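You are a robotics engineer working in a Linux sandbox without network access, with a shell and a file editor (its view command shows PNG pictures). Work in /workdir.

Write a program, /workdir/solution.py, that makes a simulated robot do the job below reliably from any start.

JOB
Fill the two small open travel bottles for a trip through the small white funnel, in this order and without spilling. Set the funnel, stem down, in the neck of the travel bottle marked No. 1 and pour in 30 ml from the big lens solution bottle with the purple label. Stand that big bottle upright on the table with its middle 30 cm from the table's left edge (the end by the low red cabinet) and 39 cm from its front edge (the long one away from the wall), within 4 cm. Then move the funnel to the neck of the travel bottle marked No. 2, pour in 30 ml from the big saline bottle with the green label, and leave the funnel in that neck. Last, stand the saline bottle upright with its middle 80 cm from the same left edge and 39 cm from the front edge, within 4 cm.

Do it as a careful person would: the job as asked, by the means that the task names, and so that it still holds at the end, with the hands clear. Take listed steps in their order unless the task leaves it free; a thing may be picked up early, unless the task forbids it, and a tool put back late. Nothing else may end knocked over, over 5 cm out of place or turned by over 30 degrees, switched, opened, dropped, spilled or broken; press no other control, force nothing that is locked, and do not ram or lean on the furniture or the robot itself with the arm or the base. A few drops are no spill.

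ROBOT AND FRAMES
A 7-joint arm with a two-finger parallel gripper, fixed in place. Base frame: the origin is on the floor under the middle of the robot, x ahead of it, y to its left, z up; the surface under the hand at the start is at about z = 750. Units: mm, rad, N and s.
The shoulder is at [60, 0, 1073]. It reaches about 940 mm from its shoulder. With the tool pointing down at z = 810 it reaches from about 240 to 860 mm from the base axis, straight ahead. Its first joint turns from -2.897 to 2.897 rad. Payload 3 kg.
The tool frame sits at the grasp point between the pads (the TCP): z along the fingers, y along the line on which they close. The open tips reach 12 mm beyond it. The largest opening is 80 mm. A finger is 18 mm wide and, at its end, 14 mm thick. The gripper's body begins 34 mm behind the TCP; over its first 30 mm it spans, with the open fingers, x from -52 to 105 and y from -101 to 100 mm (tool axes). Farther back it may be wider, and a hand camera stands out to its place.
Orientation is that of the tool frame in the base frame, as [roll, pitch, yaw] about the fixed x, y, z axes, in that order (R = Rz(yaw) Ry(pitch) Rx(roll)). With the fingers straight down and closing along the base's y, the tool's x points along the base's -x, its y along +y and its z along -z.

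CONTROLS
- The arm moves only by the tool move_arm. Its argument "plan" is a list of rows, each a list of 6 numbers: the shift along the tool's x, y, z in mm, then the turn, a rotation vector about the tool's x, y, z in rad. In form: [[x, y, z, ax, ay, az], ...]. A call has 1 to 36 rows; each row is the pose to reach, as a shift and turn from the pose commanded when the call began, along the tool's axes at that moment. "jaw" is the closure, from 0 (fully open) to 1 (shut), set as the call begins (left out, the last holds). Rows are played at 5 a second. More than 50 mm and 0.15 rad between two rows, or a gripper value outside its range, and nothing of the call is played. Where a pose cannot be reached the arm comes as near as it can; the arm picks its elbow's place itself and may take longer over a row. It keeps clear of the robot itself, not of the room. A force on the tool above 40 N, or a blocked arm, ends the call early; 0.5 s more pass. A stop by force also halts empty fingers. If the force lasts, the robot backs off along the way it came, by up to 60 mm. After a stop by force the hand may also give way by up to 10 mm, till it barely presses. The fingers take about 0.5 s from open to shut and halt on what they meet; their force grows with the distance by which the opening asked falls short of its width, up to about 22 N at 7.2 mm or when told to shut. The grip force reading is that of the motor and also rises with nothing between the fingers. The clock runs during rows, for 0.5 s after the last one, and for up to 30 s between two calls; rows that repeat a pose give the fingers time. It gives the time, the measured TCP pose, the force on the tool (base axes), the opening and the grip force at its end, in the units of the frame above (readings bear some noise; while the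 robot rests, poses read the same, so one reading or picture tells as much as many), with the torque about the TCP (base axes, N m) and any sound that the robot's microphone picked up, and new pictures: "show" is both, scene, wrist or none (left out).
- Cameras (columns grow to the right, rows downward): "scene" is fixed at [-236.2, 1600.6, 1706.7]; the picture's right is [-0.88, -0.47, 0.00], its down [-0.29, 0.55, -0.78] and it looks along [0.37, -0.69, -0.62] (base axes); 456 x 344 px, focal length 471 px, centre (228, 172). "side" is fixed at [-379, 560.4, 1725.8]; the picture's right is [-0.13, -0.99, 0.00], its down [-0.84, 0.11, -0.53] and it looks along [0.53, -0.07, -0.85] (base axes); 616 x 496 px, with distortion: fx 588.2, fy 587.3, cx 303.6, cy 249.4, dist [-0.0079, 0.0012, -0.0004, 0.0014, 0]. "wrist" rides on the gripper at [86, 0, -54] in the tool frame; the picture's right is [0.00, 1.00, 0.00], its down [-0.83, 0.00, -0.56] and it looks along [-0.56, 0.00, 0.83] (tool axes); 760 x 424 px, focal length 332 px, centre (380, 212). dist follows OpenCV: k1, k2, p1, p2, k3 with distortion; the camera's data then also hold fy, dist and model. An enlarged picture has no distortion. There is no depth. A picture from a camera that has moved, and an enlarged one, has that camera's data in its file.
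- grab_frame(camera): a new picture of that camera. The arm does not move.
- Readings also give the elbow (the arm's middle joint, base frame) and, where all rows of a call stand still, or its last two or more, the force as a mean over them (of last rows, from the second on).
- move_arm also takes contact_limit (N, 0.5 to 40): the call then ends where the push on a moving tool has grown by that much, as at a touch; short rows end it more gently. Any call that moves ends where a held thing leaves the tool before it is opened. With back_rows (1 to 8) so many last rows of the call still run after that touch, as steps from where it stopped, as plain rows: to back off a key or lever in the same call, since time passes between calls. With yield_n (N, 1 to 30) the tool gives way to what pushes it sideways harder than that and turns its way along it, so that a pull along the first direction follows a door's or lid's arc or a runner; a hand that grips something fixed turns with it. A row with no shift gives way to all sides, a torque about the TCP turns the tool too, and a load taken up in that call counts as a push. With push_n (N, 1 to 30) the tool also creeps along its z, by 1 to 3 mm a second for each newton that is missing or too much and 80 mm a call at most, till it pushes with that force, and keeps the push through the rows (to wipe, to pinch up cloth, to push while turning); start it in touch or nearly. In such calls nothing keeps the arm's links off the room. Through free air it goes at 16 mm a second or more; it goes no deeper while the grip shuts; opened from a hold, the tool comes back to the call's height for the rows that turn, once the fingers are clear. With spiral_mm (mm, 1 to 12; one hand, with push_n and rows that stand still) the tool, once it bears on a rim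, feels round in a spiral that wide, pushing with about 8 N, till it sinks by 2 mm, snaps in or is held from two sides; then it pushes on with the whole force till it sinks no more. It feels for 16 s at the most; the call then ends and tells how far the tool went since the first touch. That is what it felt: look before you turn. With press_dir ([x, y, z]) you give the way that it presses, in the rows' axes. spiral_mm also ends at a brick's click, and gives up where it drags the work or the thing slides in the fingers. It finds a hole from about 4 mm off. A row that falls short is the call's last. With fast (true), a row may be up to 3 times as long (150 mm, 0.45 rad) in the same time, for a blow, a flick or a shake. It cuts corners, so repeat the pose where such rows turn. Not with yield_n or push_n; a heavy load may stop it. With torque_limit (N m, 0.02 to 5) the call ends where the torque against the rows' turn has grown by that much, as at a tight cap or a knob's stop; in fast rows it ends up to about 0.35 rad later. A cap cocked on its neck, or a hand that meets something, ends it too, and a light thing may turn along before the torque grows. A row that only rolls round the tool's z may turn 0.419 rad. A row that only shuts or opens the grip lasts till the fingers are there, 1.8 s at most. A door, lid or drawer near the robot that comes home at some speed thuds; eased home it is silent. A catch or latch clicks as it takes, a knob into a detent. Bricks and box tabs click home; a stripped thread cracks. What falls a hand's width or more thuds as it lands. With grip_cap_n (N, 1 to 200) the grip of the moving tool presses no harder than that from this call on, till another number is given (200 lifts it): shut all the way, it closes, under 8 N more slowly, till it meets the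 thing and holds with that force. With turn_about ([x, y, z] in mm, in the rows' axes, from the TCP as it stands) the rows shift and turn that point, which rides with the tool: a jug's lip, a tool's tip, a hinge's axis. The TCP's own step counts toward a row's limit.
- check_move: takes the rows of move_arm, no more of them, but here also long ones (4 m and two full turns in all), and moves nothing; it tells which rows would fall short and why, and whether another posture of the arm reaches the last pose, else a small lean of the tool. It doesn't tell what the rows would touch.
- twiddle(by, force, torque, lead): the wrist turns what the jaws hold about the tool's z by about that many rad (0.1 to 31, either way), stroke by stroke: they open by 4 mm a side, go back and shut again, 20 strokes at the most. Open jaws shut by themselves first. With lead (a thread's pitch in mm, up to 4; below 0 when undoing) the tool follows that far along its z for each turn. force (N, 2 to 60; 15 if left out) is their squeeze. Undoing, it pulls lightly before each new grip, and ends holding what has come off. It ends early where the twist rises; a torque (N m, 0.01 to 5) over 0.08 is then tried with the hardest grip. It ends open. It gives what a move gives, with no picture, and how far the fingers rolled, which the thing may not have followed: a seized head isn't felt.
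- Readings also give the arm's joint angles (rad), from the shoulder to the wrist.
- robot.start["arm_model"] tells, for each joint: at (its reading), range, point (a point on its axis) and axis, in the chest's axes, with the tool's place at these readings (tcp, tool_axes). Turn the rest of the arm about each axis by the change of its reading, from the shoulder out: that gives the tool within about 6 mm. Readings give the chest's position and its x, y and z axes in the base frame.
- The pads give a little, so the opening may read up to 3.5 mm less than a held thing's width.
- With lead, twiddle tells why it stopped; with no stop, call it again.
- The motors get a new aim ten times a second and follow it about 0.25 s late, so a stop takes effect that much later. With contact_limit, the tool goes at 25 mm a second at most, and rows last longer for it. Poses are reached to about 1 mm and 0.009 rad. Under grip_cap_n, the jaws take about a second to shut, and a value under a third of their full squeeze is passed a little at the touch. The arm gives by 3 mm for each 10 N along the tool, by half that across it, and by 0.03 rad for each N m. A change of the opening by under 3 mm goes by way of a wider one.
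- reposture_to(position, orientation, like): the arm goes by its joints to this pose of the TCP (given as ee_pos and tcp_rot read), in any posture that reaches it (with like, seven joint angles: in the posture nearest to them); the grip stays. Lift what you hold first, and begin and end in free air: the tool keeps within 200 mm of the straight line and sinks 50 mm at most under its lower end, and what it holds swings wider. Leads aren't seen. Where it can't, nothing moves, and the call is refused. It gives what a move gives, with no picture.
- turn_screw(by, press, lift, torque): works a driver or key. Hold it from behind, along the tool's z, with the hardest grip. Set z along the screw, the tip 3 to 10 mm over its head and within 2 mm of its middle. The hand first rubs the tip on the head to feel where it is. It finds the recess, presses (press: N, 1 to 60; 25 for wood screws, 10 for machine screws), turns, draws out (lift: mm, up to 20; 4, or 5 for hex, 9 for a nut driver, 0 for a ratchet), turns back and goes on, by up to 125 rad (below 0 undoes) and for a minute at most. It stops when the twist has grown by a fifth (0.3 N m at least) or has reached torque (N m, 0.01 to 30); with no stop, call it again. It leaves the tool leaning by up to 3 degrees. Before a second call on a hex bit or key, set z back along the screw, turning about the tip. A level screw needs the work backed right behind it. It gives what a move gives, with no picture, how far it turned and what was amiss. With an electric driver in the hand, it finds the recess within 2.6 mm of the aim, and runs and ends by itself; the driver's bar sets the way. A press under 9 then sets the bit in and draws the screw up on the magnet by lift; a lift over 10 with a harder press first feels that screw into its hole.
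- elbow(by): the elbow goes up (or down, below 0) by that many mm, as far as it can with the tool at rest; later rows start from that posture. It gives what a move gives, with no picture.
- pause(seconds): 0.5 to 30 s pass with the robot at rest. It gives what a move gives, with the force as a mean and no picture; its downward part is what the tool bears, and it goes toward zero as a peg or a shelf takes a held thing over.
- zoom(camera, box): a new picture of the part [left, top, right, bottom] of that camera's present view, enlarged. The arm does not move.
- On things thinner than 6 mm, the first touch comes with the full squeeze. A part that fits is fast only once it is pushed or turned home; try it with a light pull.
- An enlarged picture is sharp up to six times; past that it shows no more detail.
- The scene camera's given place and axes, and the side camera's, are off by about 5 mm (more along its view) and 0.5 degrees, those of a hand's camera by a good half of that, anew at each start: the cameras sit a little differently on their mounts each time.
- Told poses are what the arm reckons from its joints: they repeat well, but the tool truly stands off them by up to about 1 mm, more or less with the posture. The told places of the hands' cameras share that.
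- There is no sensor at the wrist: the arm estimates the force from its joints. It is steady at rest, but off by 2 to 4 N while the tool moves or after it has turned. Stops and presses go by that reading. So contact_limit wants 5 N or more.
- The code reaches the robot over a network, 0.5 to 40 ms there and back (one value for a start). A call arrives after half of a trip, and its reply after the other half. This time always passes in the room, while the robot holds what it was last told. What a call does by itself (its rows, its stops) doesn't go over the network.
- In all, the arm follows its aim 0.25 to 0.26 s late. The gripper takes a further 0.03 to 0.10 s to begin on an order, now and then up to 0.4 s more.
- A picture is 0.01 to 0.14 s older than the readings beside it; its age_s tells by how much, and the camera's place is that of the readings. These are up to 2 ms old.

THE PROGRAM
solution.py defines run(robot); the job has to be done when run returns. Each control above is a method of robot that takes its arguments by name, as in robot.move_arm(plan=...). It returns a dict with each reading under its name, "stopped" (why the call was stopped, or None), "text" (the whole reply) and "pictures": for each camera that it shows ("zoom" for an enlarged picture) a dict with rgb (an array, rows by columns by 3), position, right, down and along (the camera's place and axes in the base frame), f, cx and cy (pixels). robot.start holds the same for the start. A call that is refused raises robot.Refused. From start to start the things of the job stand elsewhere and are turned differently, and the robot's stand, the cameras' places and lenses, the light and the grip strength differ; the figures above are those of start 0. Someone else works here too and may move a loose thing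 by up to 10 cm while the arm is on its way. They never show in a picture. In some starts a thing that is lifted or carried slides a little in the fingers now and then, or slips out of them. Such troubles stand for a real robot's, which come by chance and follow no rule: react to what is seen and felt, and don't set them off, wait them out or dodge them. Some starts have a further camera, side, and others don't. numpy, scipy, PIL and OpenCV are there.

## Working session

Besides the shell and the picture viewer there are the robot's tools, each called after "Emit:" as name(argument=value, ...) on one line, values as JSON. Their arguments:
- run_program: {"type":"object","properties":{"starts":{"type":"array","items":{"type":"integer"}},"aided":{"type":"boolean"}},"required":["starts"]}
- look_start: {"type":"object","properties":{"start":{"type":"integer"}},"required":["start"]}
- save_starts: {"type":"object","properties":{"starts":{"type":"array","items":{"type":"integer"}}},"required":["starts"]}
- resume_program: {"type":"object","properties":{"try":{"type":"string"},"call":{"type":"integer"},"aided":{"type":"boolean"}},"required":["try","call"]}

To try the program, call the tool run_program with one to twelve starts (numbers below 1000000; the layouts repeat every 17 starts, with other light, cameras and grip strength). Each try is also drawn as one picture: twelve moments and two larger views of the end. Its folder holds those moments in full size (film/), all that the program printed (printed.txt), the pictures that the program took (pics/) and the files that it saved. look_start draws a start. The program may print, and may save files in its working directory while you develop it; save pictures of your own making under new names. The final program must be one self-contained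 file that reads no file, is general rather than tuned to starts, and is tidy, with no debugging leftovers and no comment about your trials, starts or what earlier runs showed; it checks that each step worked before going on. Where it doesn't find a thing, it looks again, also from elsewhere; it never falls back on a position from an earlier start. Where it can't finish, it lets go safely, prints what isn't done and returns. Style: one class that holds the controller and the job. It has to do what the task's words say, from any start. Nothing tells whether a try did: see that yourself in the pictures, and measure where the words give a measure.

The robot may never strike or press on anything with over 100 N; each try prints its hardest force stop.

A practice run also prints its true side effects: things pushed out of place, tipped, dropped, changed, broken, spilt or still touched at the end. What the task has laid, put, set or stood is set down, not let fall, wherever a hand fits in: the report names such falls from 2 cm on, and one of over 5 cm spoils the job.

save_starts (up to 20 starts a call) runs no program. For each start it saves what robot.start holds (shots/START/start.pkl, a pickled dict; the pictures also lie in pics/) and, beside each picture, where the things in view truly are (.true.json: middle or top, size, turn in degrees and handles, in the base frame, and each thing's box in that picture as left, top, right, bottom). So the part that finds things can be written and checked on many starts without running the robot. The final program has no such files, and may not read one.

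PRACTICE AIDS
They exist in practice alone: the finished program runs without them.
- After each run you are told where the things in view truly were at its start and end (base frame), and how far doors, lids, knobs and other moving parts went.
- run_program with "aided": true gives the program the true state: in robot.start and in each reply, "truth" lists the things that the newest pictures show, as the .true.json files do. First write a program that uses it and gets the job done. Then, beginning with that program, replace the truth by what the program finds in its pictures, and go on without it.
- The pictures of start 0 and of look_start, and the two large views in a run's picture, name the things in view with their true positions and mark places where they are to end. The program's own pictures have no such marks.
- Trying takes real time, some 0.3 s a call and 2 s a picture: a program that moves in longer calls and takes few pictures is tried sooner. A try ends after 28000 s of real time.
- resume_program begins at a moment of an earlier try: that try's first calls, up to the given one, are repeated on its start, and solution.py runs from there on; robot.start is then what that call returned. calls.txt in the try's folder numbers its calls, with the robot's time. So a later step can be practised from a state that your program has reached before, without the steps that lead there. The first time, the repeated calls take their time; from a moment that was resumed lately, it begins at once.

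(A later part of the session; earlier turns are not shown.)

```bash
cd /workdir/dev; cat base.py kin.py lay.py pic.py mos.py data.py
```

```text
import numpy as np, json, pickle, time
from scipy.spatial.transform import Rotation as Rot
class B:
    verbose=True
    def __init__(s, robot):
        s.r=robot; s.last=robot.start; s.sync()
    def sync(s):
        s.p=np.array(s.last['ee_pos'],float); s.R=Rot.from_euler('xyz',s.last['tcp_rot']).as_matrix()
    def go(s,p,R=None,step=40,ast=0.13,hold=0,**kw):
        R=s.R if R is None else R
        p=np.array(p,float)
        rv=Rot.from_matrix(s.R.T@R).as_rotvec()
        n=int(max(1,np.ceil(np.linalg.norm(p-s.p)/step),np.ceil(np.linalg.norm(rv)/ast)))
        poses=[(s.p+(p-s.p)*i/n, s.R@Rot.from_rotvec(rv*i/n).as_matrix()) for i in range(1,n+1)]+[(p,R)]*hold
        return s.path(poses,**kw)
    def path(s,poses,**kw):
        for k in range(0,len(poses),36):
            ch=poses[k:k+36]
            plan=[list(map(float,np.r_[s.R.T@(a-s.p),Rot.from_matrix(s.R.T@b).as_rotvec()])) for a,b in ch]
            s.last=s.r.move_arm(plan=plan,**kw)
            s.p,s.R=ch[-1]
            e=np.linalg.norm(s.p-s.last['ee_pos'])
            ea=np.linalg.norm(Rot.from_matrix(s.R.T@Rot.from_euler('xyz',s.last['tcp_rot']).as_matrix()).as_rotvec())
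            if s.verbose: print('t',s.last['time_s'],'p',s.last['ee_pos'],'err %.1f %.3f'%(e,ea),'F',s.last['force'],'gap',s.last['finger_gap'],'q',s.last['joint angles'],s.last['stopped'])
            if s.last['stopped'] or e>8: print(s.last['text']); s.sync(); break
        return s.last
    def look_R(s,az,el):
        # tool orientation for the camera to look along azimuth az, el below the horizon, picture upright
        ph=el-np.radians(34.2)
        h=np.array([np.cos(az),np.sin(az),0]); up=np.array([0,0,1.])
        z=h*np.cos(ph)-up*np.sin(ph); x=h*np.sin(ph)+up*np.cos(ph)
        return np.c_[x,np.cross(z,x),z]
    def zoom_at(s,cam,pic,P,half):
        d=np.array(P)-pic['position']; z=d@pic['along']
        u=pic['cx']+pic['f']*(d@pic['right'])/z; v=pic['cy']+pic['f']*(d@pic['down'])/z
        r=half*pic['f']/z; H,W=pic['rgb'].shape[:2]
        box=[int(max(0,u-r)),int(max(0,v-r)),int(min(W,u+r)),int(min(H,v+r))]
        out=s.r.zoom(camera=cam,box=box)
        z=out['pictures']['zoom']
        return z
def truth(rep):
    t=rep['truth']
    return t
import numpy as np, pickle
from scipy.spatial.transform import Rotation as Rot
class Kin:
    def __init__(s,st):
        m=st['arm_model']; s.q0=np.array(m['at']); s.lim=np.array(m['range'])
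        c=np.array(st['chest position']); s.P=np.array(m['point'])+c; s.A=np.array(m['axis']); s.A/=np.linalg.norm(s.A,axis=1)[:,None]
        s.tcp=np.array(m['tcp'])+c; s.R0=Rot.from_matrix(np.array(m['tool_axes']).T).as_matrix()
        s.K=[np.array([[0,-a[2],a[1]],[a[2],0,-a[0]],[-a[1],a[0],0]]) for a in s.A]
    def fk(s,q):
        R=np.eye(3);t=np.zeros(3);P=[];A=[]
        for i in range(7):
            P.append(R@s.P[i]+t);A.append(R@s.A[i])
            d=q[i]-s.q0[i];K=s.K[i];Ri=np.eye(3)+np.sin(d)*K+(1-np.cos(d))*K@K
            t=t+R@(s.P[i]-Ri@s.P[i]);R=R@Ri
        return R@s.tcp+t,R@s.R0,np.array(P),np.array(A)
    def ik(s,p,R,q,it=100,pull=0.0):
        q=np.array(q,float); mid=s.lim.mean(1); half=(s.lim[:,1]-s.lim[:,0])/2
        for k in range(it):
            pp,RR,P,A=s.fk(q)
            e=np.r_[(p-pp)/300,Rot.from_matrix(R@RR.T).as_rotvec()]
            if np.abs(e).max()<1e-3 and (pull==0 or k>it//2): return q,True
            J=np.r_[np.cross(A,pp-P).T/300,A.T]
            Ji=J.T@np.linalg.inv(J@J.T+1e-3*np.eye(6))
            dq=Ji@e
            if pull and k<it//2:
                x=(q-mid)/half; dq+=(np.eye(7)-Ji@J)@(-pull*x**5)
            dq*=min(1,0.3/np.abs(dq).max())
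            q=np.clip(q+dq,s.lim[:,0],s.lim[:,1])
        return q,False
def side(az):
    z=np.array([np.cos(az),np.sin(az),0]);x=np.array([0,0,1.])
    return np.c_[x,np.cross(z,x),z]
if __name__=='__main__':
    st=pickle.load(open('/workdir/shots/16/start.pkl','rb')); k=Kin(st)
    np.set_printoptions(precision=2,suppress=True,linewidth=200)
    for r in (420,520,650,820):
      p=np.array([60+r,0,850.])
      for az in (-110,-90,-60,-40,-20,0,20,40,60,90,110):
        out=[]
        for q5 in (-2,2,0):
          for q7 in (-2.5,0.8):
            q,ok=k.ik(p,side(np.radians(az)),[0,0.3,0,2.0,q5,1.2,q7],120,0.3)
            if ok and not any(np.abs(q-o).max()<0.5 for o in out): out.append(q)
        print(r,az,*[f'{o} wz{k.fk(o)[2][5][2]:.0f} ez{k.fk(o)[2][3][2]:.0f}' for o in out if k.fk(o)[2][3][2]>1100][:2])
import pickle, json, numpy as np
def things(s):
    out={}
    L=[]
    for c in ['scene','side','wrist']:
        try: t=json.load(open(f'/workdir/shots/{s}/pics/000_{c}.true.json'))
        except: continue
        for th in t['things']:
            k=(th['name'],tuple(th.get('centre',th.get('top'))))
            out.setdefault(k,th)
    return list(out.values())
def frame(T):
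    tb=[t for t in T if t['name']=='table'][0]
    a=np.radians(tb['yaw']); U=np.array([np.cos(a),np.sin(a)]); V=np.array([-U[1],U[0]])
    O=np.array(tb['top'][:2])-470*U-450*V
    return O,U,V
if __name__=='__main__':
  for s in range(17):
    T=things(s); O,U,V=frame(T)
    f=lambda p: tuple(int(round(x)) for x in ((np.array(p[:2])-O)@U,(np.array(p[:2])-O)@V))
    print(s,'yaw',round(np.degrees(np.arctan2(U[1],U[0]))),'base',f([0,0]),'sh',f([60,0]),end=' | ')
    for th in sorted(T,key=lambda a:a['name']):
        if th['name'] in('table','dosing cup'):continue
        print(th['name'][:3],f(th['centre']),int(th.get('yaw',0)),'r%d'%np.hypot(th['centre'][0]-60,th['centre'][1]),end=' ')
    g1=O+300*U+390*V; g2=O+800*U+390*V
    print('goals r',int(np.hypot(g1[0]-60,g1[1])),int(np.hypot(g2[0]-60,g2[1])))
import json, numpy as np, cv2
from PIL import Image
def load(path):
    path=path.replace('.png','')
    d=json.load(open(path+'.json'))
    for k in ('position','right','down','along','dist'):
        if k in d: d[k]=np.array(d[k],float)
    d['rgb']=np.array(Image.open(path+'.png').convert('RGB')); return d
def proj(c,P):
    d=np.asarray(P,float)-c['position']; z=d@c['along']
    return np.stack([c['cx']+c['f']*(d@c['right'])/z,c['cy']+c.get('fy',c['f'])*(d@c['down'])/z],-1)
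def sample(c,P):
    uv=(proj(c,P)-0.5).astype(np.float32)
    return cv2.remap(c['rgb'],uv[...,0],uv[...,1],cv2.INTER_CUBIC)
def upright(c,xy,r,z0,z1,k):
    d=np.r_[np.array(xy)-c['position'][:2],0]; d/=np.linalg.norm(d); t=np.cross(d,[0,0,1])
    s=np.arange(-r,r,1/k); z=np.arange(z1,z0,-1/k)
    P=np.r_[xy,750]+s[None,:,None]*t+z[:,None,None]*np.array([0,0,1.])
    return sample(c,P)
def grid(im,r,z0,z1,k,st=10):
    im=im.copy()
    for z in range(int(np.ceil(z0/st))*st,int(z1),st):
        y=min(len(im)-1,int((z1-z)*k)); im[y,::4]=(0,255,255); cv2.putText(im,str(z),(0,y),0,0.4,(255,255,255))
    for s in range(-int(r//st)*st,int(r),st):
        x=int((s+r)*k); im[::4,x]=(0,255,255)
    return im
from PIL import Image, ImageDraw
import sys,os
def mosaic(files,out,cols=2,w=None,label=True):
    ims=[Image.open(f).convert('RGB') if isinstance(f,str) else Image.fromarray(f) for f in files]
    if w: ims=[i.resize((w,int(i.size[1]*w/i.size[0])),Image.LANCZOS) for i in ims]
    W=max(i.size[0] for i in ims);H=max(i.size[1] for i in ims)
    rows=(len(ims)+cols-1)//cols
    M=Image.new('RGB',(W*cols,H*rows)); d=ImageDraw.Draw(M)
    for k,i in enumerate(ims):
        M.paste(i,((k%cols)*W,(k//cols)*H))
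        if label and isinstance(files[k],str): d.text(((k%cols)*W+3,(k//cols)*H+3),os.path.basename(files[k]),fill=(0,255,0))
    M.save(out)
if __name__=='__main__':
    mosaic(sys.argv[3:],'/tmp/t.png',int(sys.argv[1]),int(sys.argv[2]) or None)
import json,glob,numpy as np
from pic import load
def survey(run):
    L=json.load(open(f'/workdir/runs/{run}/log.json')); F=[f for f in sorted(glob.glob(f'/workdir/runs/{run}/pics/*.png')) if '/000_' not in f]
    P=[load(f) for f in F]; out=[]
    for l in L:
        c=[p for p in P if np.allclose(p['position'],l['pos'],atol=.3) and abs(p['f']-l['f'])<.2 and abs(p['cx']-l['cx'])<.2][-1]
        c=dict(c); c.update(tag=l['tag'],truth=l['truth']); out.append(c)
    return out
```

```bash
cd /workdir/dev; cat tab.py cal.py fit.py digit.py
```

```text
import numpy as np, cv2
def project(c,P):
    d=np.asarray(P,float)-c['position']; z=d@c['along']
    z=np.where(z>1,z,np.nan)
    x,y=(d@c['right'])/z,(d@c['down'])/z
    if c.get('dist') is not None:
        k1,k2,p1,p2,k3=c['dist']; r=x*x+y*y; k=1+r*(k1+r*(k2+r*k3))
        x,y=x*k+2*p1*x*y+p2*(r+2*x*x),y*k+p1*(r+2*y*y)+2*p2*x*y
    return np.stack([c['cx']+c['f']*x,c['cy']+c.get('fy',c['f'])*y],-1)
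def lookup(img,uv):
    m=np.nan_to_num(uv-0.5,nan=-99).astype(np.float32); sh=m.shape[:-1]
    m=m.reshape(-1,sh[-1],2) if m.ndim>2 else m[None]
    out=cv2.remap(img,m[...,0],m[...,1],cv2.INTER_LINEAR,borderMode=cv2.BORDER_CONSTANT,borderValue=(np.nan,)*4)
    return out.reshape(sh+img.shape[2:])
def wood(c):
    im=cv2.GaussianBlur(c['rgb'].astype(np.float32),(0,0),0.7)+1
    r,g,b=im.transpose(2,0,1)
    return ((g/r>0.35)&(g/r<0.78)&(b/g<0.62)&(r>45)).astype(np.float32)
def find_table(pics):
    best=None; st=10
    g=np.arange(-2000,2000,st)*1.0
    P=np.stack(list(np.meshgrid(g,g))+[np.full((len(g),)*2,750.)],-1)
    votes=np.array([lookup(wood(c),project(c,P)) for c in pics])
    seen=np.isfinite(votes).any(0); hit=np.nan_to_num(votes).max(0)
    M=np.where(seen,2*hit-1,0).astype(np.float32)
    for a in np.radians(np.arange(0,360,1.0)):
        U=np.array([np.cos(a),np.sin(a)]);V=np.array([-U[1],U[0]])
        o=-1500*U+0*V
        A=np.c_[U,V,(o+2000)/st]
        W=cv2.warpAffine(M,A,(300,150),flags=cv2.WARP_INVERSE_MAP|cv2.INTER_LINEAR)
        I=cv2.integral(W); w,h=134,76
        S=I[h:,w:]-I[:-h,w:]-I[h:,:-w]+I[:-h,:-w]
        j,i=np.unravel_index(S.argmax(),S.shape)
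        if best is None or S[j,i]>best[0]: best=(S[j,i],o+(i-.5)*st*U+(j-.5)*st*V,U,V)
    return best[1:]
if __name__=='__main__':
    import pickle,lay,time
    for s in range(17):
        st=pickle.load(open(f'/workdir/shots/{s}/start.pkl','rb')); O,U,V=lay.frame(lay.things(s)); out=[]
        for cams in (('scene','wrist','side'),('scene','wrist')):
            t=time.time(); o,u,v=find_table([st['pictures'][c] for c in cams])
            out.append('%5.0f %5.0f %4.1f'%((o-O)@U,(o-O)@V,np.degrees(np.arctan2(u@V,u@U))))
        print(s,' | '.join(out),'%.2fs'%(time.time()-t))
import numpy as np, cv2
from itertools import combinations
from scipy.spatial.transform import Rotation as Rot
from scipy.optimize import least_squares, minimize
from tab import project, lookup, wood
UP=np.array([0,0,1.])
def mounted(c,m):
    A=np.c_[c['right'],c['down'],c['along']]; B=A@Rot.from_rotvec(m[3:6]).as_matrix()
    return dict(c,position=c['position']+A@m[:3],right=B[:,0],down=B[:,1],along=B[:,2])
def cast(c,uv,z):
    d=((uv[...,:1]-c['cx'])*c['right']+(uv[...,1:]-c['cy'])*c['down'])/c['f']+c['along']
    return c['position']+d*(z-c['position'][2])/d[...,2:]
def clear(c):
    f=cv2.GaussianBlur(c['rgb'].astype(np.float32),(0,0),0.6)+2
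    return np.minimum(f[...,2]/f[...,0],1)
def calibrate(views,O,U,V,verbose=False):
    x=np.zeros(7); mm=1.5; half=20; 
    G=O+np.arange(0,1340,mm)[None,:,None]*U+np.arange(0,760,mm)[:,None,None]*V
    bare=[cv2.erode(wood(c)*(clear(c)<0.33),np.ones((5,5))) for c in views]
    tone=[np.log(c['rgb'][...,:2].astype(np.float32).sum(2)+8) for c in views]
    for reach in (9,3):
        G[...,2]=O[2]+x[6]; cams=[mounted(c,x) for c in views]; flat=[]
        for c,b,t in zip(cams,bare,tone):
            uv=project(c,G); im=np.nan_to_num(lookup(t,uv),nan=5)
            ok=(lookup(b,uv)>.99)&(np.linalg.norm(G-c['position'],axis=2)<750)
            w=ok.astype(np.float32)
            im=(cv2.GaussianBlur(im,(0,0),.9)-cv2.GaussianBlur(im*w,(0,0),5)/(cv2.GaussianBlur(w,(0,0),5)+1e-6))*w
            flat.append((im,cv2.erode(w,np.ones((2*half+1,)*2),borderValue=0)>0,uv))
        pairs=[]
        for a,b in combinations(range(len(views)),2):
            both=flat[a][1]&flat[b][1]; m=half+reach; rows=[]
            for j in range(m,both.shape[0]-m,30):
              for i in range(m,both.shape[1]-m,30):
                if not both[j,i]: continue
                S=cv2.matchTemplate(flat[b][0][j-m:j+m+1,i-m:i+m+1],flat[a][0][j-half:j+half+1,i-half:i+half+1],cv2.TM_CCOEFF_NORMED)
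                l,k=np.unravel_index(S.argmax(),S.shape)
                if S[l,k]<.6 or min(l,k)==0 or max(l,k)==2*reach: continue
                n=S[l-1:l+2,k-1:k+2]; xy=(n[0,0]+n[2,2]-n[0,2]-n[2,0])/4
                H=-np.array([[n[1,0]-2*n[1,1]+n[1,2],xy],[xy,n[0,1]-2*n[1,1]+n[2,1]]])
                if np.linalg.eigvalsh(H)[0]<1e-3: continue
                d=(np.array([k,l])-reach+np.linalg.solve(H,[n[1,2]-n[1,0],n[2,1]-n[0,1]])/2)*mm
                rows.append((flat[a][2][j,i],project(cams[b],G[j,i]+d[0]*U+d[1]*V),np.linalg.cholesky(H/np.trace(H)).T@np.array([U,V])))
            if rows: pairs.append((a,b,*map(np.array,zip(*rows))))
        def res(x):
            cs=[mounted(c,x) for c in views]; z=O[2]+x[6]
            return np.concatenate([np.einsum('nij,nj->ni',W,cast(cs[a],p,z)-cast(cs[b],q,z)).ravel() for a,b,p,q,W in pairs]+[x/[8,8,8,.02,.02,.02,8]*.3])
        f=least_squares(res,x,loss='soft_l1',f_scale=.3,x_scale=[1,1,1,.003,.003,.003,1]); x=f.x
        if verbose: print(len(f.fun)//2,'med %.2f'%np.median(np.abs(f.fun)),x[[0,1,2,6]].round(2),np.degrees(x[3:6]).round(2))
    return x
from cal import *
from scipy.ndimage import gaussian_filter1d
SMALL=[[(0.3,15.9),(1.5,16.8),(52.5,16.8),(56,15.7),(59.5,12.7),(62.3,9.3)],[(62,9.4),(79.5,9.2)],[(64.2,11.4),(65.2,11.4)]]
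BIG=[[(0.3,30.5),(3,33.5),(113,33.5),(119.5,32),(125,27.5),(130,20),(133.3,12.5)],[(133,11.6),(153,11.6),(157,11)],[(140,13.7),(141,13.7)]]
FUN=[[(25,5.8),(51,25),(56,25.3)],[(0,5.1),(25,5.8)]]
def rings(part,base,axis,n=48):
    z,r=np.array(part,float).T
    w=np.cross(axis,np.eye(3)[np.argmin(np.abs(axis))]); w/=np.linalg.norm(w); t=np.cross(axis,w)
    a=np.linspace(0,2*np.pi,n,endpoint=False)
    return (base+z[:,None,None]*axis+r[:,None,None]*(np.cos(a)[:,None]*w+np.sin(a)[:,None]*t)).reshape(-1,3)
def outline(c,shape,base,axis,low=0,step=1.0):
    parts=[]
    for part in shape:
        P=rings(part,base,axis,72); uv=project(c,P).astype(np.float32)
        P,uv=P[np.isfinite(uv[:,0])],uv[np.isfinite(uv[:,0])]
        i=cv2.convexHull(uv,returnPoints=False)[:,0]; parts.append((P[i],uv[i]))
    pts,nrm=[],[]
    for k,(P,uv) in enumerate(parts):
        Q,e=np.roll(P,-1,0)-P,np.roll(uv,-1,0)-uv
        L=np.linalg.norm(e,axis=1)*((P-c['position'])@c['along'])/c['f']; cum=np.r_[0,np.cumsum(L)]
        s=np.arange(0,cum[-1],step); i=np.searchsorted(cum,s,'right')-1
        X=P[i]+Q[i]*((s-cum[i])/L[i])[:,None]; x=project(c,X)
        n=np.c_[e[i,1],-e[i,0]]; n/=np.linalg.norm(n,axis=1)[:,None]
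        n*=np.sign(((x-uv.mean(0))*n).sum(1))[:,None]
        keep=np.array([all(cv2.pointPolygonTest(o[1],tuple(map(float,p)),False)<0 for j,o in enumerate(parts) if j!=k) for p in x])&((X-base)@axis>=low)
        pts.append(X[keep]); nrm.append(n[keep])
    return np.concatenate(pts),np.concatenate(nrm)
def fit(views,shape,base,moves,reach,axis=UP,low=0,turns=(),pivot=0,dbg=None):
    """views: (cam, feature)"""
    base=np.array(base,float); axis=np.array(axis,float)
    for rnd,span in enumerate((reach,2.0,1.0)):
        offs=np.arange(-1.5*span-2,1.5*span+2,0.1); J,E=[],[]; centre=base+pivot*axis
        for c,feat in views:
            X,n=outline(c,shape,base,axis,low); uv=project(c,X); k=c['f']/((X-c['position'])@c['along'])
            S=lookup(feat,uv[:,None]+offs[None,:,None]*(n*k[:,None])[:,None])
            ok=np.isfinite(S[:,len(offs)//2])
            e=-np.nan_to_num(gaussian_filter1d(S,max(3,7/np.median(k),span*0.7),axis=1,order=1))*max(3,7/np.median(k),span*.7)*2.5
            D=[np.broadcast_to(m,X.shape) for m in moves]+[np.cross(t,X-centre)/50 for t in turns]
            J.append(np.stack([((project(c,X+.1*d)-uv)*n).sum(1)/k/.1 for d in D],1)[ok]); E.append(np.tanh(np.maximum(e[ok],0)/.25))
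        J,E=np.concatenate(J),np.concatenate(E); rows=np.arange(len(J))
        def at(x):
            t=np.clip((x@J.T-offs[0])/.1,0,len(offs)-1.001); i=t.astype(int)
            return E[rows,i]*(1-t+i)+E[rows,i+1]*(t-i)
        x=np.zeros(J.shape[1])
        if rnd==0:
            g=np.linspace(-span,span,31); G=np.zeros((31*31,len(x))); G[:,:2]=np.stack(np.meshgrid(g,g),-1).reshape(-1,2)
            x=G[at(G).mean(1).argmax()]
        x=minimize(lambda x:-at(x).mean(),x,method='Nelder-Mead',options=dict(initial_simplex=np.vstack([x,x+np.eye(len(x))*span*.2]),xatol=.01,fatol=1e-5)).x
        if len(turns): axis=Rot.from_rotvec(x[len(moves):]@np.array(turns)/50).apply(axis)
        base=centre+x[:len(moves)]@np.array(moves)-pivot*axis
    return base,axis,at(x).mean(),(at(x)>.2).mean()
def draw(c,shape,base,axis=UP,low=0,im=None):
    im=(c['rgb'] if im is None else im).copy(); X,n=outline(c,shape,np.array(base,float),axis,low,2.0)
    for p in project(c,X): cv2.circle(im,(int((p[0]-.5)*16),int((p[1]-.5)*16)),12,(0,255,0),-1,cv2.LINE_AA,4)
    return im
def blue(c):
    f=cv2.GaussianBlur(c['rgb'].astype(np.float32),(0,0),0.6)
    return f[...,2]/np.median(f[...,0])*1.3
MARKS={'small':[(90,z,r) for z,r in((10,16.8),(25,16.8),(40,16.8),(51,16.8),(70,9.3),(78,9.2))]+[(130,53,16.6),(135,79.5,9.2),(165,79.5,9.2),(15,1,16.5),(50,1,16.5)],
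 'big':[(90,z,r) for z,r in((10,33.5),(40,33.5),(70,33.5),(100,33.5),(113,33.5),(150,11.6))]+[(125,116,33),(145,120,31.5),(150,157,11),(15,2,33),(50,2,33)],
 'funnel':[(a,56,25.3) for a in (90,110,130,150,170)]+[(a,51,25) for a in (10,30,50,70)]}
def evidence(c,feat,kind,G,d=3.0):
    w=(c['position']-G)*[1,1,0]; w/=np.linalg.norm(w,axis=-1,keepdims=True)+1e-9; t=np.cross(UP,w); out=[]
    for a,z,r in MARKS[kind]:
        for s in(1,-1):
            n=np.cos(np.radians(a))*w+s*np.sin(np.radians(a))*t
            i,o=(lookup(feat,project(c,G+z*UP+(r+k)*n)) for k in(-d,d))
            out.append(np.tanh((i-o)/(.5 if kind=='funnel' else .15)))
    out=np.array(out); return np.nansum(out,0),np.isfinite(out).sum(0)
def scoremap(views,kind,G):
    E=[evidence(c,f,kind,G) for c,f in views]
    return sum(e[0] for e in E)/(sum(e[1] for e in E)+len(MARKS[kind]))
def unwrap(c,base,az):
    z=np.arange(44,14,-.125); n=np.c_[np.cos(az),np.sin(az),0*az]
    P=base+z[:,None,None]*UP+16.9*n; d=c['position']-P
    return lookup(c['rgb'].astype(np.float32),project(c,P)),(d*n).sum(2)/np.linalg.norm(d,axis=2)
from fit import *
FRAME=[[(-9,-4.1),(0,-4.1),(0,4.1),(-9,4.1)]]
STROKES={1:[[(-3.8,-0.5),(-2.7,-1.2),(-3.2,2.1)]],2:[[(-4.5,-0.4),(-3.7,-1.1),(-2.8,-0.8),(-2.9,0.2),(-4.7,2.0),(-3.6,1.8),(-2.6,1.9)]]}
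def sketch(lines,width,box,blur):
    im=np.zeros((int((box[3]-box[1])*32),int((box[2]-box[0])*32)),np.uint8)
    cv2.polylines(im,[np.int32((np.array(l)-box[:2])*32) for l in lines],False,255,int(width*32))
    return -cv2.GaussianBlur(cv2.resize(im.astype(np.float32),None,fx=.25,fy=.25,interpolation=cv2.INTER_AREA),(0,0),blur)
def read_digit(c,base,dbg=None):
    d=c['position']-base; az=np.arctan2(d[1],d[0])+np.arange(-26,24,.125)/16.9
    im,face=unwrap(c,base,az)
    if not np.isfinite(im).all(): im=np.nan_to_num(im)
    g=cv2.GaussianBlur(im[...,1]+im[...,2],(0,0),1.2)
    best=None
    for shear in (-.12,0,.12):
        h=cv2.warpAffine(g,np.array([[1.,0,0],[shear,1,-shear*200]]),g.shape[::-1],borderMode=cv2.BORDER_REPLICATE)
        S=cv2.matchTemplate(h,sketch(FRAME,1.25,(-8,-5.75,1.75,5.75),2.2),cv2.TM_CCOEFF_NORMED)
        j,i=np.unravel_index(S.argmax(),S.shape)
        if best is None or S[j,i]>best[0]: best=(S[j,i],h[j:j+92,i:i+78],im[j:j+92,i:i+78],face[j+46,i+36])
    win=best[1][22:74,14:56]
    m={k:max(cv2.matchTemplate(win,sketch(v,.6,(-5.5,-2,-1.75,2.75),b),cv2.TM_CCOEFF_NORMED).max() for b in(1.8,3)) for k,v in STROKES.items()}
    return best[0],m[1],m[2],best[3],best[2]
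if __name__=='__main__':
  from data import *; import pickle,lay; from mos import mosaic
  X=pickle.load(open('/tmp/cal.pkl','rb')); ims=[]; rows=[]
  for s in (0,1,7,9,15):
    D=survey(f'007_start{s}'); T=[t for t in lay.things(s) if t['name']=='travel bottle']
    for no,t in enumerate(T):
        for d in D:
            if d['tag']!='travel bottle': continue
            c=mounted(d,X[s]); uv=project(c,t['centre'])
            if not np.linalg.norm(uv-[380,212])<80: continue
            b,*_=fit([(c,blue(c))],SMALL,np.r_[t['centre'][:2],750+X[s][6]],np.eye(3)[:2],3)
            r=read_digit(c,b); dd=c['position']-b; off=(np.degrees(np.arctan2(dd[1],dd[0]))-(t['yaw']-90+24)+180)%360-180
            rows.append((r[0],s,no+1,off,r[1],r[2],r[3],r[4]))
  rows.sort(key=lambda r:-r[0])
  for r in rows[:24]: print('fr %.2f s%d no%d off %4.0f m1 %.2f m2 %.2f face %.2f'%r[:7])
  mosaic([cv2.resize(r[7].astype(np.uint8),None,fx=2,fy=2) for r in rows[:18]],'/tmp/t.png',9)
```

```bash
cd /workdir/dev; cat x3.py x4.py x5.py; cat ../runs/005_start16/calls.txt | head -70 | cut -c1-160; python lay.py
```

```text
def run(robot):
    b=B(robot); k=None
    print(k, list(robot.start.keys()))
    def repo(p,R,q):
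        b.last=robot.reposture_to(position=list(map(float,p)),orientation=list(map(float,Rot.from_matrix(R).as_euler('xyz'))),like=list(map(float,q)))
        print(b.last['text']); b.sync()
    def tr(r): print([ (t['name'],t['centre'],t.get('tilt'),t.get('foot_top_z'),{a:c for a,c in t.items() if a not in('name','centre','tilt','foot_top_z','size','box')}) for t in r['truth'] if t['name'] in('small funnel','travel bottle','lens solution bottle')])
    r=b.go([530.5,171.5,856],step=5,show='wrist'); tr(r)
    r=b.go(b.p,jaw=0,hold=3,show='wrist'); tr(r)
    r=b.go([500,200,1050],show='both'); tr(r)
    cams={'scene':r['pictures']['scene'],'side':robot.grab_frame(camera='side')['pictures']['side']}
    az=np.radians(-10); R=side(az); hg=90; dz=4
    P=np.array([541,361,750.+hg]); g=P-dz*R[:,2]
    repo(g-90*R[:,2]+[0,0,200],R,[1.2,0.2,0,2.4,-1.7,1.7,-0.5])
    r=b.go(g-90*R[:,2],show='wrist')
    r=b.go(g,step=15,show='wrist')
    r=b.go(g,jaw=1,grip_cap_n=200,hold=4,show='wrist'); tr(r); print(r['text'])
    r=b.go(g+[0,0,70],step=15,show='wrist'); tr(r)
    da=az-np.radians(60); d=np.array([np.cos(da),np.sin(da),0]); e=np.cross([0,0,1],d)
    lip=R.T@(np.array([0,0,157-hg])+10.7*d+dz*R[:,2])
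    def pose(th):
        RR=Rot.from_rotvec(e*np.radians(th)).as_matrix()@R
        up=np.interp(th,[0,40,60,70,80],[70,45,24,17,12]); back=np.interp(th,[0,40,60],[70,25,9])
        return np.array([531,172,857.5+up])-back*d-RR@lip,RR
    b.go(*pose(0),step=15)
    r=b.path([pose(t) for t in np.arange(3,61,3)],show='both'); tr(r)
    th=60
    for t in [64,66,68,70,71,72,73,74,75,76]:
        r=b.path([pose(x) for x in np.linspace(th,t,6)[1:]]+[pose(t)]*10,show='wrist'); th=t; print('TH',t); tr(r)
        b.zoom_at('scene',cams['scene'],[531,172,815],75)
        b.zoom_at('side',cams['side'],[531,172,815],75)
    r=b.path([pose(t) for t in np.arange(73,-1,-3)],show='both'); tr(r)
    b.zoom_at('scene',cams['scene'],[531,172,815],75)
    b.zoom_at('side',cams['side'],[531,172,815],75)
def run(robot):
    b=B(robot); b.verbose=False
    def tr(r): print(r['time_s'],r['force'],r['torque'],r.get('mean force'),[ (t['name'][:5],t['centre'],t.get('tilt'),{a:c for a,c in t.items() if a not in('name','centre','tilt','foot_top_z','size','box','yaw')}) for t in r['truth'] if t['name'] in('small funnel','lens solution bottle')],[k for k in r if 'sound' in k or 'hear' in k])
    cams={c:robot.grab_frame(camera=c)['pictures'][c] for c in ('scene','side')}
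    az=np.radians(-10); R=side(az); hg=90; dz=4
    da=az-np.radians(60); d=np.array([np.cos(da),np.sin(da),0]); e=np.cross([0,0,1],d)
    lip=R.T@(np.array([0,0,157-hg])+10.7*d+dz*R[:,2])
    def pose(th):
        RR=Rot.from_rotvec(e*np.radians(th)).as_matrix()@R
        up=np.interp(th,[0,40,60,70,80],[70,45,24,17,12]); back=np.interp(th,[0,40,60],[70,25,9])
        return np.array([531,172,862.5+up])-back*d-RR@lip,RR
    th=76; b.p,b.R=pose(76); b.p=b.p-[0,0,5]
    for t in [77,78,78.5,79,79.5,80,80.5,81,81,81.5,82,82]:
        r=b.path([pose(x) for x in np.linspace(th,t,4)[1:]]+[pose(t)]*12,show='wrist'); th=t; print('TH',t,end=' '); tr(r)
        b.zoom_at('scene',cams['scene'],[531,172,815],75)
        b.zoom_at('wrist',r['pictures']['wrist'],[531,172,785],35)
    r=b.path([pose(t) for t in np.arange(79,-1,-3)],show='both'); tr(r); print(r['text'])
    b.zoom_at('scene',cams['scene'],[531,172,815],75)
    r=b.go(b.p+[-70,20,0],show='wrist')
    b.zoom_at('wrist',r['pictures']['wrist'],[531,172,790],50)
    r=b.go([500,380,860],show='wrist')
    b.zoom_at('scene',cams['scene'],[531,172,800],65)
    b.zoom_at('side',cams['side'],[531,172,800],65)
def run(robot):
    b=B(robot); b.verbose=False
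    log=[]; T={}
    def note(tag,r,cam):
        log.append(dict(tag=tag,cam=cam,truth=r.get('truth'),pos=list(map(float,r['pictures'][cam]['position'])),f=float(r['pictures'][cam]['f']),cx=float(r['pictures'][cam]['cx'])))
    th=robot.start['truth']
    tb=[t for t in th if t['name']=='table'][0]; a0=np.radians(tb['yaw']); U=np.array([np.cos(a0),np.sin(a0),0]); V=np.array([-U[1],U[0],0])
    O=np.array(tb['top'])-470*U-450*V
    cur=[0.,0.]
    def Rof(az,tilt):
        return Rot.from_euler('z',az).as_matrix()@Rot.from_euler('y',tilt).as_matrix()@np.diag([-1.,1,-1])
    def view(P,az,el,dist,tag,sight=0):
        P=np.array(P,float); rad=np.arctan2(P[1],P[0]-60)
        az=rad+(az-rad+np.radians(125))%(2*np.pi)-np.radians(125)
        tilt=np.radians(el-55.8+sight); el=np.radians(el); R=Rof(az,tilt)
        p=P-dist*np.array([np.cos(az)*np.cos(el),np.sin(az)*np.cos(el),-np.sin(el)])-R@[86,0,-54]
        p[2]=max(p[2],955)
        n=int(max(2,np.linalg.norm(p-b.p)/45+1,np.hypot(az-cur[0],tilt-cur[1])/0.14+1))
        r=b.path([(b.p+(p-b.p)*s,Rof(cur[0]+(az-cur[0])*s,cur[1]+(tilt-cur[1])*s)) for s in np.arange(1,n+1)/n]+[(p,R)],show='wrist')
        cur[:]=az,tilt
        if 'wrist' not in r['pictures']: r=robot.grab_frame(camera='wrist')
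        note(tag,r,'wrist'); return r
    def zoom(pic,P,half,tag,cam='wrist'):
        d=np.array(P)-pic['position']; z=d@pic['along']
        u=pic['cx']+pic['f']*(d@pic['right'])/z; v=pic['cy']+pic['f']*(d@pic['down'])/z
        r=half*pic['f']/z; H,W=pic['rgb'].shape[:2]
        try: note(tag,robot.zoom(camera=cam,box=[int(max(0,u-r)),int(max(0,v-r)),int(min(W,u+r)),int(min(H,v+r))]),'zoom')
        except robot.Refused as e: print(e)
    for (u,v,az,el,d) in [(880,270,20,60,430),(600,270,0,50,430),(560,250,90,75,450),(250,200,150,58,480),(560,270,185,50,430),(620,280,250,80,400)]:
        r=view(O+u*U+v*V,a0+np.radians(az),el,d,'over')
    names=['small funnel','travel bottle','lens solution bottle','saline bottle']
    seen=[t for l in log for t in l['truth'] if t['name'] in names]
    obj=[]
    for t in seen[::-1]:
        if not any(o['name']==t['name'] and np.linalg.norm(np.subtract(o['centre'],t['centre']))<30 for o in obj): obj.append(t)
    tr=[o['centre'] for o in obj if o['name']=='travel bottle']
    mid=np.mean(tr,0)
    for az in (200,110,20,-25):
        r=view(mid,a0+np.radians(az),48,290,'near',8)
        for o in obj:
            if o['name']=='travel bottle' or (az==110 and 'funnel' in o['name']): zoom(r['pictures']['wrist'],o['centre'],48,o['name'])
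    for o in obj:
        if o['name'] in names[2:]:
            r=view(o['centre'],a0+np.radians(90),50,300,'near',5); zoom(r['pictures']['wrist'],o['centre'],90,o['name'])
    json.dump(log,open('log.json','w'))
1 2.9 s move_arm
2 6.1 s reposture_to
3 7.8 s move_arm
4 7.9 s zoom
5 7.9 s zoom
6 8.0 s zoom
7 9.5 s move_arm
8 11.9 s move_arm
9 13.4 s move_arm
10 13.4 s zoom
11 13.5 s zoom
12 15.0 s move_arm
13 18.6 s reposture_to
14 20.8 s move_arm
15 24.5 s move_arm
16 26.2 s move_arm
17 26.3 s zoom
18 26.3 s zoom
19 26.4 s zoom
20 28.3 s move_arm
21 30.5 s move_arm
22 32.9 s move_arm
23 34.4 s move_arm
24 34.5 s grab_frame
25 38.0 s reposture_to
26 39.5 s move_arm
27 41.2 s move_arm
28 43.0 s move_arm
29 44.5 s move_arm
30 46.9 s move_arm
31 51.4 s move_arm
32 55.0 s move_arm
33 55.0 s zoom
34 55.0 s zoom
35 58.6 s move_arm
36 58.6 s zoom
37 58.7 s zoom
38 62.2 s move_arm
39 62.3 s zoom
40 62.3 s zoom
41 65.9 s move_arm
42 65.9 s zoom
43 66.0 s zoom
44 69.5 s move_arm
45 69.5 s zoom
46 69.6 s zoom
47 73.1 s move_arm
48 73.2 s zoom
49 73.2 s zoom
50 76.8 s move_arm
51 76.8 s zoom
52 76.9 s zoom
53 80.4 s move_arm
54 80.5 s zoom
55 80.5 s zoom
56 84.0 s move_arm
57 84.1 s zoom
58 84.1 s zoom
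59 87.7 s move_arm
60 87.7 s zoom
61 87.8 s zoom
62 93.3 s move_arm
63 93.3 s zoom
64 93.4 s zoom
0 yaw -45 base (750, -315) sh (792, -273) | len (420, 281) 118 r667 sal (897, 227) 48 r510 sma (550, 145) -45 r483 tra (523, 304) 99 r636 tra (615, 284) 16 r584 goals r 825 662
1 yaw -45 base (750, -315) sh (792, -273) | len (283, 299) 132 r766 sal (859, 269) -127 r545 sma (550, 145) -45 r483 tra (516, 316) -79 r650 tra (694, 332) 115 r612 goals r 825 662
2 yaw -45 base (701, -315) sh (743, -273) | len (396, 291) 39 r661 sal (848, 234) 83 r516 sma (551, 145) -45 r459 tra (573, 276) 5 r574 tra (683, 294) 155 r569 goals r 797 665
3 yaw -45 base (750, -315) sh (792, -273) | len (330, 229) -45 r682 sal (795, 199) 54 r471 sma (550, 145) -45 r483 tra (436, 262) 19 r642 tra (577, 258) 169 r573 goals r 825 662
4 yaw -90 base (750, -265) sh (750, -205) | len (261, 268) 121 r680 sal (691, 210) -17 r419 sma (550, 145) -90 r403 tra (526, 285) -90 r538 tra (583, 282) -165 r514 goals r 746 597
5 yaw -90 base (650, -265) sh (650, -205) | len (308, 298) 113 r608 sal (800, 277) -64 r504 sma (550, 145) -90 r364 tra (563, 297) 84 r509 tra (638, 305) -59 r510 goals r 690 613
6 yaw -45 base (701, -315) sh (743, -273) | len (374, 262) -126 r649 sal (977, 240) 64 r563 sma (551, 145) -45 r459 tra (611, 275) 123 r562 tra (774, 272) 30 r545 goals r 797 665
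7 yaw -45 base (750, -315) sh (792, -273) | len (476, 262) 114 r621 sal (846, 222) 155 r497 sma (550, 145) -45 r483 tra (618, 292) -3 r591 tra (737, 282) 90 r557 goals r 825 662
8 yaw -45 base (701, -315) sh (743, -273) | len (404, 294) -67 r659 sal (769, 260) -168 r533 sma (551, 145) -45 r459 tra (551, 323) -59 r625 tra (674, 306) -50 r582 goals r 797 665
9 yaw -45 base (700, -365) sh (742, -323) | len (295, 308) 113 r773 sal (745, 284) -139 r606 sma (550, 145) -45 r506 tra (406, 323) 33 r727 tra (594, 329) -142 r668 goals r 838 715
10 yaw -45 base (750, -315) sh (792, -273) | len (330, 236) -45 r687 sal (703, 209) 99 r489 sma (550, 145) -45 r483 tra (440, 262) 59 r640 tra (600, 252) 78 r558 goals r 825 662
11 yaw -45 base (750, -315) sh (792, -273) | len (244, 310) 139 r800 sal (772, 256) -161 r528 sma (550, 145) -45 r483 tra (399, 305) -95 r699 tra (486, 284) 97 r635 goals r 825 662
12 yaw -90 base (650, -265) sh (650, -205) | len (374, 257) 37 r538 sal (799, 201) -51 r432 sma (550, 145) -90 r364 tra (549, 267) 18 r482 tra (635, 264) 61 r469 goals r 690 613
13 yaw -90 base (700, -265) sh (700, -205) | len (398, 298) -17 r586 sal (761, 246) 108 r455 sma (550, 145) -90 r380 tra (598, 309) 136 r524 tra (660, 321) -90 r527 goals r 716 603
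14 yaw -90 base (650, -265) sh (650, -205) | len (330, 226) -90 r536 sal (735, 201) -5 r414 sma (550, 145) -90 r364 tra (423, 265) -160 r521 tra (618, 252) 32 r458 goals r 690 613
15 yaw -135 base (751, -265) sh (708, -222) | len (235, 288) 158 r696 sal (722, 254) -176 r476 sma (551, 145) -135 r399 tra (374, 309) 150 r627 tra (606, 321) 69 r552 goals r 736 619
16 yaw -90 base (750, -265) sh (750, -205) | len (389, 276) 140 r601 mic (1042, 378) 0 r652 sal (893, 236) 95 r463 sma (550, 145) -90 r403 tra (578, 266) -103 r501 tra (712, 266) -83 r472 goals r 746 597
```

View /workdir/start0/pics/000_side.png

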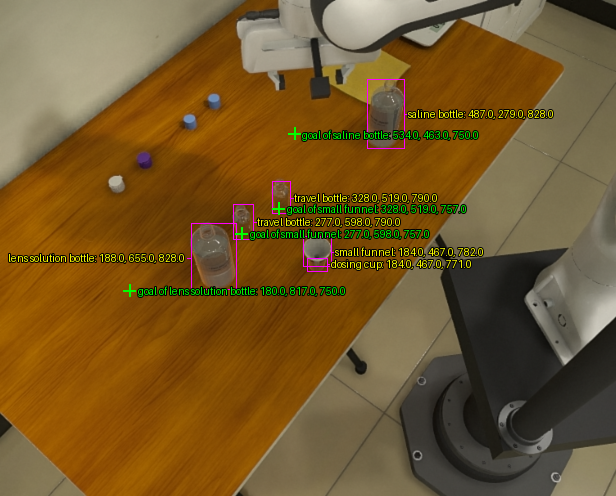

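```bash
cd /workdir; ls runs/006_start16/pics | grep png | tail -14; ls runs/005_start16/pics | grep png | head -24
```

```text
113_wrist.png
114_zoom.png
115_zoom.png
116_wrist.png
118_zoom.png
119_zoom.png
120_scene.png
120_wrist.png
121_zoom.png
122_wrist.png
123_zoom.png
124_wrist.png
125_zoom.png
126_zoom.png
025_wrist.png
026_wrist.png
028_wrist.png
029_scene.png
029_wrist.png
030_side.png
032_wrist.png
034_wrist.png
035_wrist.png
036_wrist.png
039_scene.png
039_wrist.png
040_wrist.png
041_zoom.png
042_zoom.png
043_wrist.png
045_zoom.png
046_zoom.png
047_wrist.png
048_zoom.png
049_zoom.png
050_wrist.png
052_zoom.png
053_zoom.png
```

```bash
cd /workdir; rm -f /tmp/t.png; python dev/mos.py 2 760 runs/005_start16/pics/032_wrist.png runs/005_start16/pics/036_wrist.png runs/006_start16/pics/116_wrist.png runs/006_start16/pics/120_wrist.png runs/006_start16/pics/122_wrist.png runs/006_start16/pics/123_zoom.png
```

```text
(no output)
```

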